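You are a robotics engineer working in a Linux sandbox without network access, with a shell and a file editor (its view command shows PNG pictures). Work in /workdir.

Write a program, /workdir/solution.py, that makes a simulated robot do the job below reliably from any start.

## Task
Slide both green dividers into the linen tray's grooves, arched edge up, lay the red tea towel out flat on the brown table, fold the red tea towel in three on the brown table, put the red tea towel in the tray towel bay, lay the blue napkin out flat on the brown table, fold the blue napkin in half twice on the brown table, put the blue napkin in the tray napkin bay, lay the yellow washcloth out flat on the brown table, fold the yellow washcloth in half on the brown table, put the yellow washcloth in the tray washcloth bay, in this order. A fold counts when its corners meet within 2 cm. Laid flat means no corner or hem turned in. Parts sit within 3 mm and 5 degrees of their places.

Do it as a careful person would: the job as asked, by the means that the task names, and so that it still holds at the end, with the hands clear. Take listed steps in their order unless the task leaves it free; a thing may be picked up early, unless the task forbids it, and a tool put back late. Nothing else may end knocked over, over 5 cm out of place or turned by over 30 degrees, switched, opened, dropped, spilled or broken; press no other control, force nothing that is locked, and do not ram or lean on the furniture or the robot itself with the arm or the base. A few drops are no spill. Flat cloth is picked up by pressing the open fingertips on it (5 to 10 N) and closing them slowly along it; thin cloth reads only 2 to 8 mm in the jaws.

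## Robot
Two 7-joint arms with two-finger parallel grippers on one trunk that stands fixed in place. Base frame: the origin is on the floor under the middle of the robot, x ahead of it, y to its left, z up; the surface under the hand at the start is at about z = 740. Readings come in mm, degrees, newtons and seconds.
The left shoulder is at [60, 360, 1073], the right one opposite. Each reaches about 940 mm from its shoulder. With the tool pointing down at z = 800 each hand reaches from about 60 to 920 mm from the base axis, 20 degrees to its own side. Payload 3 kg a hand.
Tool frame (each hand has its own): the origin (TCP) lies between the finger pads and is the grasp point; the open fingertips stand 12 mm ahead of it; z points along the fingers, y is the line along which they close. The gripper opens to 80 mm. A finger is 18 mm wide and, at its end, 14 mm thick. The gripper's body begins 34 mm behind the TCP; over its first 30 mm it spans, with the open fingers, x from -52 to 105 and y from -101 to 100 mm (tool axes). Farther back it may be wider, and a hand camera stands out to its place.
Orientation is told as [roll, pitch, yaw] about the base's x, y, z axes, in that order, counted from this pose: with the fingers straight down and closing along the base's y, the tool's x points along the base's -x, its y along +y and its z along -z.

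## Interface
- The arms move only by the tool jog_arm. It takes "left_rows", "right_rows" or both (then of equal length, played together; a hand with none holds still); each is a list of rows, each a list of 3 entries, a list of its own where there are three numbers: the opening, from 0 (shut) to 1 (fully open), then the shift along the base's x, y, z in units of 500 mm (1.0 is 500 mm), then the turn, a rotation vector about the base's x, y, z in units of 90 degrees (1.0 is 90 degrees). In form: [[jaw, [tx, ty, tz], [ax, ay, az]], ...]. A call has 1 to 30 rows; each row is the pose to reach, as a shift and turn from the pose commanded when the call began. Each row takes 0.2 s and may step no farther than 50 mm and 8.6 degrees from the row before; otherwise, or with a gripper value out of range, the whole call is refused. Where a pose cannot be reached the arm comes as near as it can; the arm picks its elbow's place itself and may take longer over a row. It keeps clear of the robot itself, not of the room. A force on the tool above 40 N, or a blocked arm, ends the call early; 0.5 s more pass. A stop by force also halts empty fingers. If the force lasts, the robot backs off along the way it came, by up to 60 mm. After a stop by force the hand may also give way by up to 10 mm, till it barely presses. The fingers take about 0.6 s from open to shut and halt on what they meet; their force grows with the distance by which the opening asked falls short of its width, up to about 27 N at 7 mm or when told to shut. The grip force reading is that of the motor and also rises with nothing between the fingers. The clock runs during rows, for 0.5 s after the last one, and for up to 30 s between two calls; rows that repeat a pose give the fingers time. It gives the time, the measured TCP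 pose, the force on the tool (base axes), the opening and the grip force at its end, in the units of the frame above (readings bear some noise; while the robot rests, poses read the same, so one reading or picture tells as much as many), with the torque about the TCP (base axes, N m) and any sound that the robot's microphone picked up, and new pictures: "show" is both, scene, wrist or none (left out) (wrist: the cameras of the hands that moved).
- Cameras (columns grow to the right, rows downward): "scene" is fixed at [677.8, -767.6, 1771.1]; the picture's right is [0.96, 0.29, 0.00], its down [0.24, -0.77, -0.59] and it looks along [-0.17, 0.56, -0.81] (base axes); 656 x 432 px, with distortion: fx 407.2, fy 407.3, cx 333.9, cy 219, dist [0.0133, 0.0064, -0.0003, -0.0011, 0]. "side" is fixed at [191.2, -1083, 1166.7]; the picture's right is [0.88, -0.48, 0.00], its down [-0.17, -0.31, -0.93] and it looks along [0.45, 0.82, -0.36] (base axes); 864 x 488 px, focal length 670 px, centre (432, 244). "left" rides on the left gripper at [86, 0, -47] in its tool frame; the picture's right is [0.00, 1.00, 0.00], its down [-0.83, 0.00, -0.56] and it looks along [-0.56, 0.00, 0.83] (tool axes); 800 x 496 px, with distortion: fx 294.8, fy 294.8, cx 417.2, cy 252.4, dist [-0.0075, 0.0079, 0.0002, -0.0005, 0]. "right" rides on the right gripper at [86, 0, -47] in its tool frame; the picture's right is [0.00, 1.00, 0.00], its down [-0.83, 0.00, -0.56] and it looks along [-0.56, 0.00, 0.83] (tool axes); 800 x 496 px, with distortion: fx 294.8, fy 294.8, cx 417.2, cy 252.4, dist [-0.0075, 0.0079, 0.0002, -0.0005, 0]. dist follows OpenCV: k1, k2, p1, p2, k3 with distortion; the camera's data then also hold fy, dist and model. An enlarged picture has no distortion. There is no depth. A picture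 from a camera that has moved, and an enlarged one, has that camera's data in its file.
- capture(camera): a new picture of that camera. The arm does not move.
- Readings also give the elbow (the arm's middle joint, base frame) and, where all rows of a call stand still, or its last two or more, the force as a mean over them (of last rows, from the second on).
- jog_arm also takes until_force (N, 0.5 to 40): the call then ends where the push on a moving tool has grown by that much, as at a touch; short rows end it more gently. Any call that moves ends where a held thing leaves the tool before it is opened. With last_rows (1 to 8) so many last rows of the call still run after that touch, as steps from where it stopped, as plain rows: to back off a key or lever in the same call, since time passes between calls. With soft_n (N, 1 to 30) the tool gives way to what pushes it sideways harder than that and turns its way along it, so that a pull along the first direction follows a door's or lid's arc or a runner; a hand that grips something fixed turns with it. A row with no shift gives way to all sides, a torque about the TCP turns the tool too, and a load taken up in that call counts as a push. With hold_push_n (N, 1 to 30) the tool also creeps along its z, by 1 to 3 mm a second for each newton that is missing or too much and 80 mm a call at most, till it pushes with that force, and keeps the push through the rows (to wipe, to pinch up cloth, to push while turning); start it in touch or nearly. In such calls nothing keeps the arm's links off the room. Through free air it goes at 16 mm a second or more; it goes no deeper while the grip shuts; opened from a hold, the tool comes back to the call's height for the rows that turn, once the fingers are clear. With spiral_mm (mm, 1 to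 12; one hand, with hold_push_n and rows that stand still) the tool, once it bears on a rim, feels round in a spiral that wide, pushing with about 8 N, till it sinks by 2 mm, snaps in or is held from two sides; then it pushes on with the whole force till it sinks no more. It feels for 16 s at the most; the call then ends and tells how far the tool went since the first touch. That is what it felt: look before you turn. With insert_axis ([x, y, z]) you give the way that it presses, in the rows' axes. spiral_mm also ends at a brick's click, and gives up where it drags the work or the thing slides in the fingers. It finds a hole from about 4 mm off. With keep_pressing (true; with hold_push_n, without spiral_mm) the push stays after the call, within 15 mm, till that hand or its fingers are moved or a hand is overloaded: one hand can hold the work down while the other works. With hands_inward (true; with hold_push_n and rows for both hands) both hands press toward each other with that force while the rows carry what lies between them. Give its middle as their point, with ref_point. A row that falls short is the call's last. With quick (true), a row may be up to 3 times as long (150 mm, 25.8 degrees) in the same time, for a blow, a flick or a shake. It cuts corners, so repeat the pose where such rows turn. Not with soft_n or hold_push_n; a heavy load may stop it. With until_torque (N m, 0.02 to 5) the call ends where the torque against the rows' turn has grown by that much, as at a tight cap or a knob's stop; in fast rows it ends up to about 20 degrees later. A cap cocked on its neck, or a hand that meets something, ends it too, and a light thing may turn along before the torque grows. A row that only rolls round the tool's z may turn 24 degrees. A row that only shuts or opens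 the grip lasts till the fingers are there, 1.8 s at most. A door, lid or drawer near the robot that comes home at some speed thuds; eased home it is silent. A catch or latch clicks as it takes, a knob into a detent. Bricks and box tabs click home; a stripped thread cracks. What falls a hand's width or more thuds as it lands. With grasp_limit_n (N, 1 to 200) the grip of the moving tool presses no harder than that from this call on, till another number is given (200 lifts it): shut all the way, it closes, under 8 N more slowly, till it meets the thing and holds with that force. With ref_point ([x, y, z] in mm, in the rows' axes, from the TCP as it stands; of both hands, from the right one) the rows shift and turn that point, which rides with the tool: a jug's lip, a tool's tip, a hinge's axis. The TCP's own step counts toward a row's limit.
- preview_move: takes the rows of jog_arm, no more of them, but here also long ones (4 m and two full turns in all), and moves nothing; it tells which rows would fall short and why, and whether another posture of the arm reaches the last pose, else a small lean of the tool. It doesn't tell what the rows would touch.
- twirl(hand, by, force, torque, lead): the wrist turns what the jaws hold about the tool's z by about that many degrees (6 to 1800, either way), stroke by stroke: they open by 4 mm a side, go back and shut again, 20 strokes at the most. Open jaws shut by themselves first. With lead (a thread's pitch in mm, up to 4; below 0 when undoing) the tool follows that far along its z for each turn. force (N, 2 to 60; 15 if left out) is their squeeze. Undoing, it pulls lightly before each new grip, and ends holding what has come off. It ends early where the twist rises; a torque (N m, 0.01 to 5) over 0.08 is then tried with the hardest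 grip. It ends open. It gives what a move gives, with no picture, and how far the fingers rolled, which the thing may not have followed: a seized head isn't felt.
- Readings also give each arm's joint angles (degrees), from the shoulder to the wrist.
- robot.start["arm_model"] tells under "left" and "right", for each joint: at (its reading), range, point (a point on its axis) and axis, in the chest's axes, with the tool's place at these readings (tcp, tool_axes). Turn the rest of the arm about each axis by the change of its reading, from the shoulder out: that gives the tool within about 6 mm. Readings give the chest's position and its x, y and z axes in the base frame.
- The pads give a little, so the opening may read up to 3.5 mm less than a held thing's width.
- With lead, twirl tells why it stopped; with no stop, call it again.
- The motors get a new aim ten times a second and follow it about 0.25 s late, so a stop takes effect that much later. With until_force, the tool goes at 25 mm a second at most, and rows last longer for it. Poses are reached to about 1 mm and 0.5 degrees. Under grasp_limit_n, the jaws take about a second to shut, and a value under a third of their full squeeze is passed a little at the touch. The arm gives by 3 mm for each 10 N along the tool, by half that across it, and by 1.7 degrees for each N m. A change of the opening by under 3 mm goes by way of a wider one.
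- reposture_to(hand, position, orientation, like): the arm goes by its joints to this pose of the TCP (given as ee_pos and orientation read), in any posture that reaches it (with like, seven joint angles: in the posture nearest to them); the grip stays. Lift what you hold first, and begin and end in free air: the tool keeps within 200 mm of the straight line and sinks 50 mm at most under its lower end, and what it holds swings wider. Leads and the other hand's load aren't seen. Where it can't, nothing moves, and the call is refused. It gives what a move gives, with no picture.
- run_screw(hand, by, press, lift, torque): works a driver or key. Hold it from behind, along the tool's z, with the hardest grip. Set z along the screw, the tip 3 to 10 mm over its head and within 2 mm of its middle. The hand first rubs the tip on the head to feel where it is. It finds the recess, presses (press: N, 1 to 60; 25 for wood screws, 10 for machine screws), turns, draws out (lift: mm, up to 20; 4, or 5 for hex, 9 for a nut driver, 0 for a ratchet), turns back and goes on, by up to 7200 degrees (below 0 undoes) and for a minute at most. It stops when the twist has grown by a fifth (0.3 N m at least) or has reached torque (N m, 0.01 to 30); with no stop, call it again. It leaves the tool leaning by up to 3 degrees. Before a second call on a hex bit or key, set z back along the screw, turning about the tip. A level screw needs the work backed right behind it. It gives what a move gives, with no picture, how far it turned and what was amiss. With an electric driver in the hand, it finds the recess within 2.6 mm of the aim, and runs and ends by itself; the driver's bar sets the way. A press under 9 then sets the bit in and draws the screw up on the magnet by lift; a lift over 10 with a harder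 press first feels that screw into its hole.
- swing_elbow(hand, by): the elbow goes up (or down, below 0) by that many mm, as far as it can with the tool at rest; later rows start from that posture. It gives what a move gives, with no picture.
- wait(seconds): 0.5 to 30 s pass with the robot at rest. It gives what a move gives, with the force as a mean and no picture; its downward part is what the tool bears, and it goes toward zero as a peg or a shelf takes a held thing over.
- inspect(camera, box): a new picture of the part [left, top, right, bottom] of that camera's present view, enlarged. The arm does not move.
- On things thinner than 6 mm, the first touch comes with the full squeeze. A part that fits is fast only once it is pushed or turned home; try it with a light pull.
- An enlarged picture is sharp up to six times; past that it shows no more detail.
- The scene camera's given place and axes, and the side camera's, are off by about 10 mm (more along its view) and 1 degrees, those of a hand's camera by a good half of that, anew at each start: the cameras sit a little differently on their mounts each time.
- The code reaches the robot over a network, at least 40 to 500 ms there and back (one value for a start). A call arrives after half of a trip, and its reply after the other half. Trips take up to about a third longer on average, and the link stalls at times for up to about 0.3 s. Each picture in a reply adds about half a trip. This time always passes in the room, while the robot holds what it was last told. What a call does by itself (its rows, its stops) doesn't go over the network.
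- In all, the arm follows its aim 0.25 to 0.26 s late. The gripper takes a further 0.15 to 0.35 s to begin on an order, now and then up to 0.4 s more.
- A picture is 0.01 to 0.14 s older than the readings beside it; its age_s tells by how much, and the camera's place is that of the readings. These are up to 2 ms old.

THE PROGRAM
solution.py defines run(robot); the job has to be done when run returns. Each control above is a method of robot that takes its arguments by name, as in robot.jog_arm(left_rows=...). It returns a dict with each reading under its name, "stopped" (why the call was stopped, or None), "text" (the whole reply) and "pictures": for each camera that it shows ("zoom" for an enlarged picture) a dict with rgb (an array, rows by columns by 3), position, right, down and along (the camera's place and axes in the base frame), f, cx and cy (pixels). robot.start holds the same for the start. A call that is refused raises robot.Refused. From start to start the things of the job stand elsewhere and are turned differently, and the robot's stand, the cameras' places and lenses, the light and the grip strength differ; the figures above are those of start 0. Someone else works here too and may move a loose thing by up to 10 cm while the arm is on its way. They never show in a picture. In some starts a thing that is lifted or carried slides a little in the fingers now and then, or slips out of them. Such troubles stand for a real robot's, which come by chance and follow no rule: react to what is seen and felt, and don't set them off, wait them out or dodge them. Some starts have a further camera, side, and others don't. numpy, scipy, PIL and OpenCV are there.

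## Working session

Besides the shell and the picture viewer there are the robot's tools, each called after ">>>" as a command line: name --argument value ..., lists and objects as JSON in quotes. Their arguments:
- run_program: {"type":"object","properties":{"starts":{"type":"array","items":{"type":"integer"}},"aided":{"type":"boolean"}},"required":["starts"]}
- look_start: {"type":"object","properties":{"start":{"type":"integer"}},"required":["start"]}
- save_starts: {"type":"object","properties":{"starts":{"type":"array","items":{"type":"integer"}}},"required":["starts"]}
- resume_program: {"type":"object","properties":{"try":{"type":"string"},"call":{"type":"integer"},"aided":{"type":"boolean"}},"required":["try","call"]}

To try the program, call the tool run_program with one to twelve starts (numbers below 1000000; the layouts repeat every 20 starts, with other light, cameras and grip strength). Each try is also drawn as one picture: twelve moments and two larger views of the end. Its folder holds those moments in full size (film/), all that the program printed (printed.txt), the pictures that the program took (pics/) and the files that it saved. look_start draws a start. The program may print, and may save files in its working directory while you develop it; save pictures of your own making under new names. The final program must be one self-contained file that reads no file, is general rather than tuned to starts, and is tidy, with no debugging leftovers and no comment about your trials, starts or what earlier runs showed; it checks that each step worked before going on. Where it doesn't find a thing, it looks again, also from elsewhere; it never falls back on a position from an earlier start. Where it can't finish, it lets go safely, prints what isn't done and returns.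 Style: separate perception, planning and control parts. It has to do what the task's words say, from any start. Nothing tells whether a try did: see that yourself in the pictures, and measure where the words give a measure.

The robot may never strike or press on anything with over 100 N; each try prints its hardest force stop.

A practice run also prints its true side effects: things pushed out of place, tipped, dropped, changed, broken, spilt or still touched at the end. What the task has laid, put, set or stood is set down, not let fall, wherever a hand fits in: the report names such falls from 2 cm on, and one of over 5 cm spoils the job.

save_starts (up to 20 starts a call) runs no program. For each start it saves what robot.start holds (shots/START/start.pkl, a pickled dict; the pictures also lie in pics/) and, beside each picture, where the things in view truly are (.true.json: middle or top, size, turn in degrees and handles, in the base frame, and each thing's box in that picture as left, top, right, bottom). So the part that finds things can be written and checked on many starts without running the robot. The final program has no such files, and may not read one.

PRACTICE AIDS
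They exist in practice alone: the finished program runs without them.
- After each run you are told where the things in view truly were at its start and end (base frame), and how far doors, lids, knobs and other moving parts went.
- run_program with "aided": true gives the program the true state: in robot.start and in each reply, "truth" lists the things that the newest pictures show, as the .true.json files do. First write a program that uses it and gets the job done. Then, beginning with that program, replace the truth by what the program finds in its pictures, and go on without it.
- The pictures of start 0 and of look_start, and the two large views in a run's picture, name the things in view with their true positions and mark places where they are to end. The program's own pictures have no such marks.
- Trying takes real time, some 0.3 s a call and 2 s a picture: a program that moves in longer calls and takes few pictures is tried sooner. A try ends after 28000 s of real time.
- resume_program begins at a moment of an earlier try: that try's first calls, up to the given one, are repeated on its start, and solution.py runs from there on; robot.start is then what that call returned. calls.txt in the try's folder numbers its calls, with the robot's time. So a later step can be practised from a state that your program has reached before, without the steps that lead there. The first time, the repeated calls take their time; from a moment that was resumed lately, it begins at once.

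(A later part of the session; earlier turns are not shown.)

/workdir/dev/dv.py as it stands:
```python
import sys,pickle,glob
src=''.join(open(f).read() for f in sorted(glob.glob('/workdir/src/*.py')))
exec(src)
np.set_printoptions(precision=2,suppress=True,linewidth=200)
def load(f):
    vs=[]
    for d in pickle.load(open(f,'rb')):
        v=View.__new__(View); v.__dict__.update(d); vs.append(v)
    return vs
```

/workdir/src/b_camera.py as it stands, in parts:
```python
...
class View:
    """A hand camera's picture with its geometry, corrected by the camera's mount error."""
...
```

View /workdir/v/a.png

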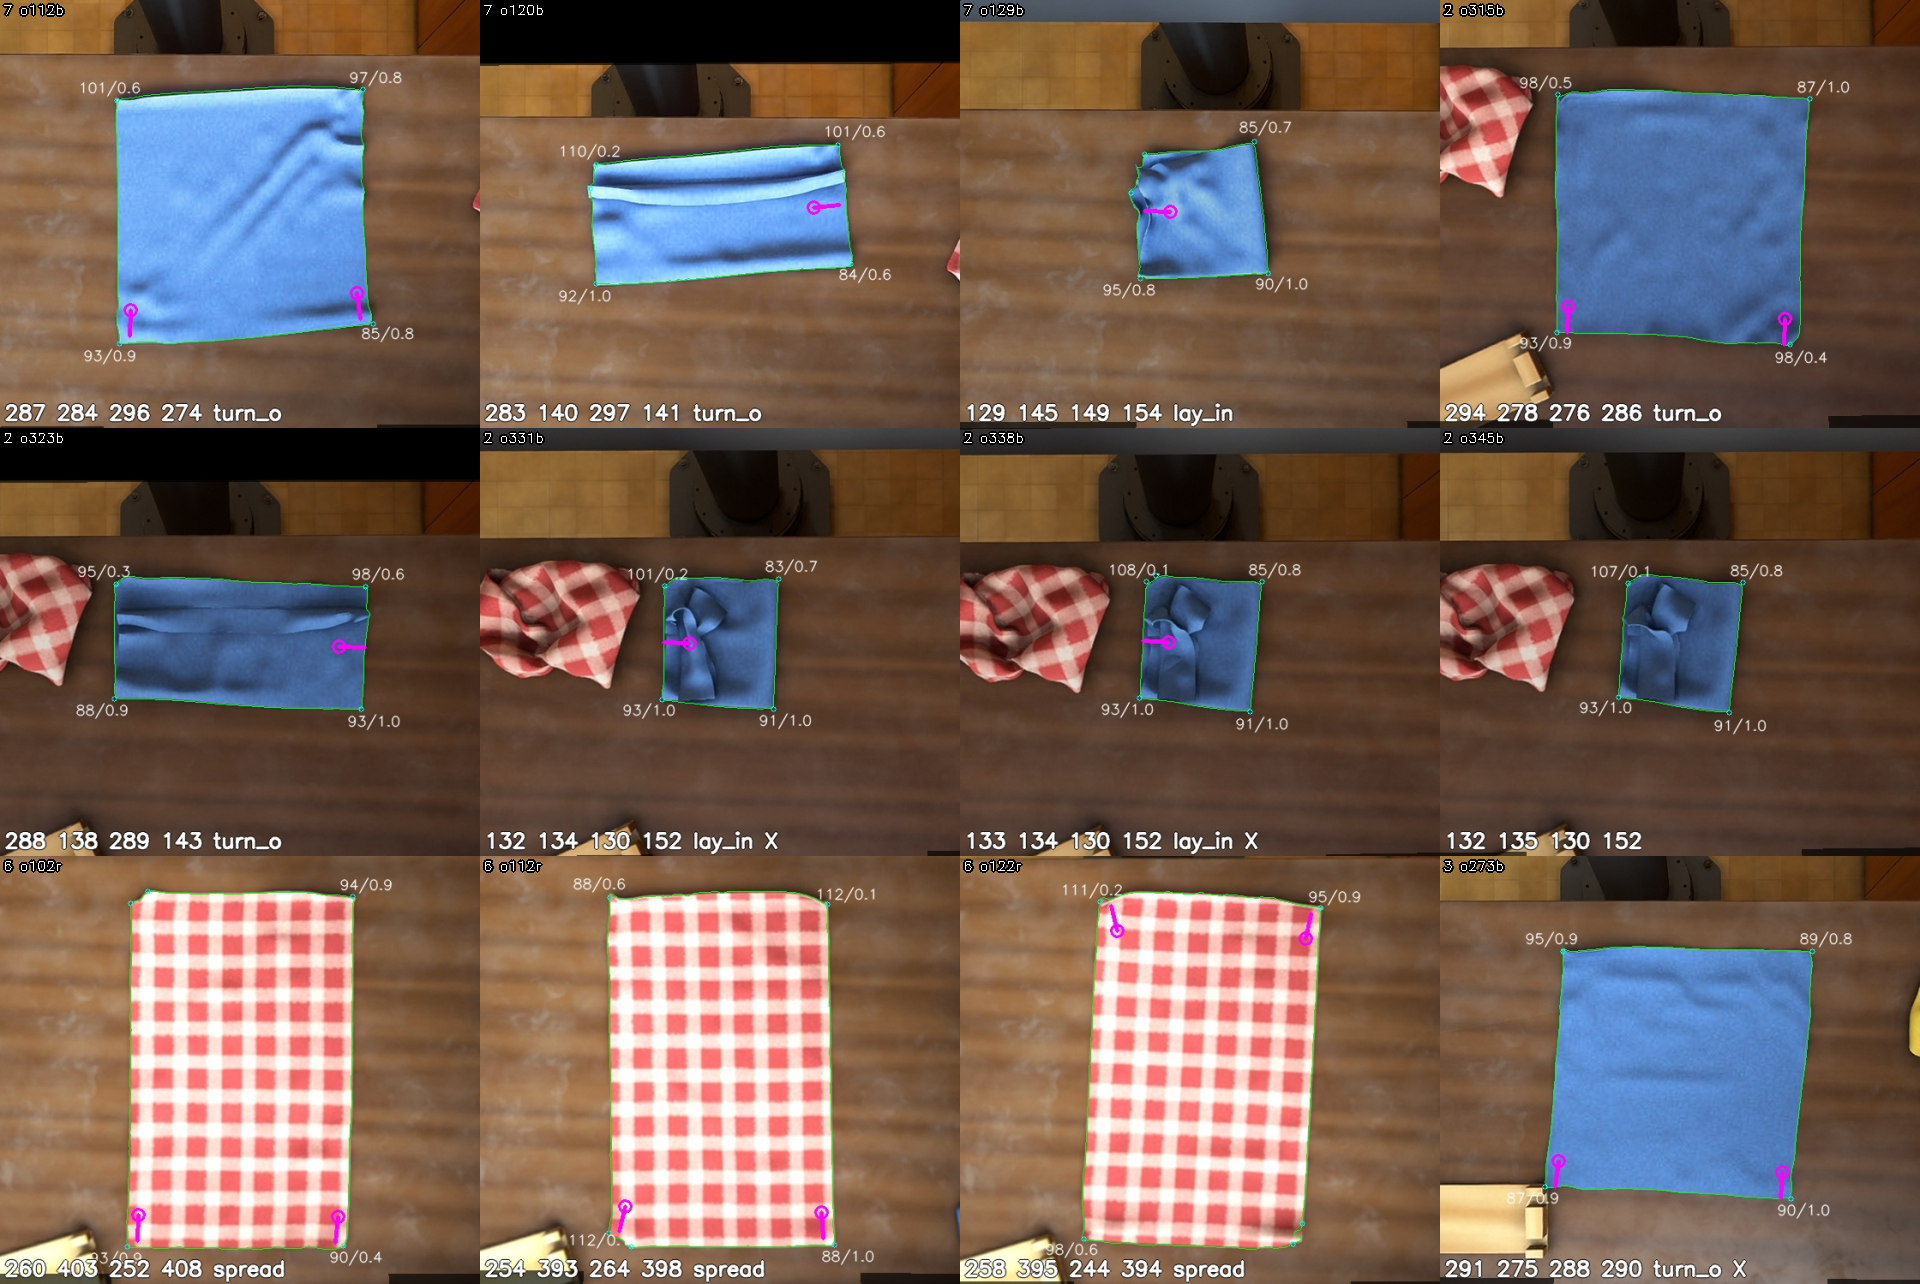

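```bash
cd /workdir && for s in 0 1 2 3 4 5 6 7 8 9 10 11; do grep -h "^scene" runs/010_start$s/log.txt | cut -c1-100; awk '/LOOK/{c=$2; a=$4} /pinch<(lay_in|turn_over)/ && /hold inse/ && !/STOP/{match($0,/t=[0-9.]+/); l=$0; gsub(/\[-?[0-9.]+,-?[0-9.]+,/,"[",l); print c,a,l}' runs/010_start$s/log.txt | sed -E 's/hold inse//; s/F\[[^]]*\]//g' | cut -c1-120; done | head -90
```

```text
scene 740.2106993136163 296.0 633.0 -51.176513932560596
yellow 1.058 [485] pinch<turn_over t=1505.0   l:[755.4][-89.7]  w0.2 r:[755.6][86.0]  w3.1
yellow 0.974 [494] pinch<turn_over t=1528.9   l:[755.9][-88.2]  w4.8 r:[755.8][92.1]  w2.8
yellow 0.542 [503] pinch<lay_in t=1551.9   r:[759.2][0.6]  w3.7
scene 740.2944708169646 298.0 629.0 -56.43968996027033
scene 741.3759010805245 297.0 628.0 -47.10802837379326
yellow 1.016 [96] pinch<turn_over t=251.0   l:[755.8][-83.2]  w2.3 r:[755.9][91.7]  w3.3
yellow 0.520 [105] pinch<lay_in t=280.4   r:[759.2][3.3]  w2.4
blue 0.970 [318] pinch<turn_over t=950.4   l:[753.6][-91.1]  w1.6 r:[753.4][89.3]  w2.2
blue 0.499 [326] pinch<turn_over t=975.2   l:[754.2][-2.1]  w2.0
blue 0.230 [334] pinch<lay_in t=997.6   r:[756.4][-2.0]  w0.1
blue 0.231 [341] pinch<lay_in t=1016.7   r:[756.3][-3.9]  w0.2
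scene 739.777657492468 296.0 631.0 -28.623335270499922
red 0.863 [212] pinch<turn_over t=689.4   l:[753.9][-94.6]  w2.7 r:[753.9][81.1]  w1.7
red 0.594 [220] pinch<turn_over t=719.8   l:[753.9][-96.1]  w2.5 r:[753.8][110.9]  w2.5
red 0.241 [228] pinch<lay_in t=746.0   r:[758.6][-3.3]  w3.5
blue 0.970 [276] pinch<turn_over t=891.8   l:[753.5][-93.2]  w1.7 r:[772.1][82.2]  w0.0
blue 0.970 [283] pinch<turn_over t=915.1   l:[753.3][-85.2]  w1.8 r:[772.0][81.0]  w0.2
blue 0.963 [294] pinch<turn_over t=946.7   l:[753.5][164.8]  w1.9 r:[753.7][-9.5]  w1.8
blue 0.480 [304] pinch<lay_in t=976.8   r:[754.0][-9.5]  w1.8
yellow 1.030 [364] pinch<turn_over t=1160.5   l:[755.7][-88.6]  w2.6 r:[755.6][88.6]  w2.7
yellow 0.527 [373] pinch<lay_in t=1182.6   r:[759.0][0.2]  w2.6
scene 740.219701217021 246.0 682.0 15.395005103614679
blue 0.991 [103] pinch<turn_over t=313.1   l:[753.5][-78.8]  w2.0 r:[753.8][91.4]  w2.0
blue 0.478 [111] pinch<turn_over t=339.4   l:[759.3][5.4]  w2.3
blue 0.307 [119] pinch<lay_in t=366.4   r:[756.6][3.6]  w6.3
yellow 1.034 [200] pinch<turn_over t=618.0   l:[755.9][-82.4]  w4.2 r:[755.8][94.0]  w4.0
yellow 0.534 [208] pinch<lay_in t=647.3   r:[760.6][3.3]  w7.0
scene 740.9230019889717 298.0 630.0 -38.733631579174414
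yellow 1.027 [121] pinch<turn_over t=336.9   l:[757.1][-85.4]  w4.5 r:[757.1][92.8]  w4.5
yellow 0.516 [129] pinch<lay_in t=359.5   r:[758.7][2.9]  w4.3
yellow 0.114 [145] pinch<lay_in t=391.9   r:[757.1][12.7]  w0.0
blue 0.980 [347] pinch<turn_over t=1036.3   l:[753.4][-91.0]  w2.0 r:[753.5][85.2]  w1.9
blue 0.463 [355] pinch<turn_over t=1068.5   l:[753.9][-1.8]  w2.0
blue 0.327 [363] pinch<lay_in t=1090.7   r:[754.1][-5.0]  w2.0
scene 740.9915874599722 296.0 631.0 -37.96840314531424
red 0.870 [135] pinch<turn_over t=395.5   l:[753.9][-88.6]  w2.3 r:[753.9][86.9]  w2.1
red 0.552 [143] pinch<turn_over t=427.2   l:[754.0][-91.7]  w4.9 r:[753.8][89.0]  w2.6
red 0.281 [152] pinch<lay_in t=453.2   r:[757.3][-1.1]  w3.2
yellow 1.035 [359] pinch<turn_over t=1131.1   l:[755.5][-85.9]  w4.1 r:[755.6][89.3]  w4.5
yellow 0.537 [367] pinch<lay_in t=1156.4   r:[758.2][4.9]  w4.0
yellow 0.168 [380] pinch<lay_in t=1189.1   r:[757.2][20.3]  w19.5
scene 740.6315518129711 295.0 634.0 -39.908278740601205
blue 0.979 [115] pinch<turn_over t=333.0   l:[754.3][-83.0]  w2.0 r:[753.5][88.9]  w1.8
blue 0.505 [124] pinch<turn_over t=359.1   l:[753.8][6.0]  w2.7
blue 0.256 [133] pinch<lay_in t=385.4   r:[755.3][-2.2]  w2.6
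yellow 1.019 [196] pinch<turn_over t=603.6   l:[755.8][-94.2]  w4.2 r:[755.4][84.8]  w4.3
yellow 0.526 [204] pinch<lay_in t=640.5   r:[758.5][-6.4]  w8.2
yellow 0.162 [217] pinch<lay_in t=670.2   r:[758.3][6.9]  w19.7
scene 740.6484144205967 298.0 630.0 -55.24701248667013
yellow 1.040 [103] pinch<turn_over t=280.4   l:[755.5][-85.8]  w4.2 r:[755.4][88.6]  w4.1
yellow 0.538 [115] pinch<lay_in t=312.8   r:[758.1][-0.6]  w8.1
scene 740.5477060351695 297.0 632.0 -36.32371632622929
yellow 1.031 [471] pinch<turn_over t=1348.9   l:[756.5][-92.9]  w6.5 r:[756.1][82.7]  w2.4
yellow 0.526 [479] pinch<lay_in t=1371.1   r:[758.5][-4.9]  w4.9
yellow 0.176 [496] pinch<lay_in t=1415.2   r:[757.2][-19.8]  w19.5
scene 740.4968765440352 297.0 634.0 -61.12784106362069
blue 0.957 [91] pinch<turn_over t=228.0   l:[753.6][-92.6]  w3.7 r:[753.6][83.2]  w2.6
blue 0.497 [99] pinch<turn_over t=248.7   l:[754.5][0.6]  w2.8
blue 0.329 [107] pinch<lay_in t=268.4   r:[755.6][-7.0]  w1.9
yellow 1.027 [162] pinch<turn_over t=413.9   l:[755.8][-93.2]  w0.0 r:[755.6][83.1]  w5.0
yellow 1.004 [169] pinch<turn_over t=433.3   l:[755.8][-91.0]  w3.9 r:[755.6][81.2]  w4.0
yellow 0.521 [177] pinch<lay_in t=454.6   r:[758.6][-6.7]  w4.4
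yellow 0.154 [192] pinch<lay_in t=485.7   r:[772.3][14.5]  w0.1
red 0.892 [295] pinch<turn_over t=777.5   l:[753.9][-88.7]  w2.9 r:[753.9][90.7]  w2.7
red 0.575 [303] pinch<turn_over t=799.9   l:[753.9][-104.7]  w2.6 r:[753.8][90.1]  w2.4
red 0.251 [311] pinch<lay_in t=822.7   r:[755.4][3.8]  w4.4
scene 740.643522748367 297.0 631.0 -36.98099077932551
```

```bash
cd /workdir && cat > /tmp/t.py <<'E'
exec(open('/workdir/dev/dv.py').read())
ims=[]
for f in sorted(glob.glob('runs/010_start*/bay_*.pkl')):
    v=View.__new__(View); v.__dict__.update(pickle.load(open(f,'rb')))
    im=cv2.resize(v.rgb[:,:,::-1],(400,248)); cv2.putText(im,f[14:],(3,14),0,.5,(255,255,255),1); ims.append(im)
ims+=[ims[0]*0]*(-len(ims)%5)
cv2.imwrite('v/a.png',np.vstack([np.hstack(ims[k:k+5]) for k in range(0,len(ims),5)]))
E
python3 /tmp/t.py
```

```text
(no output)
```

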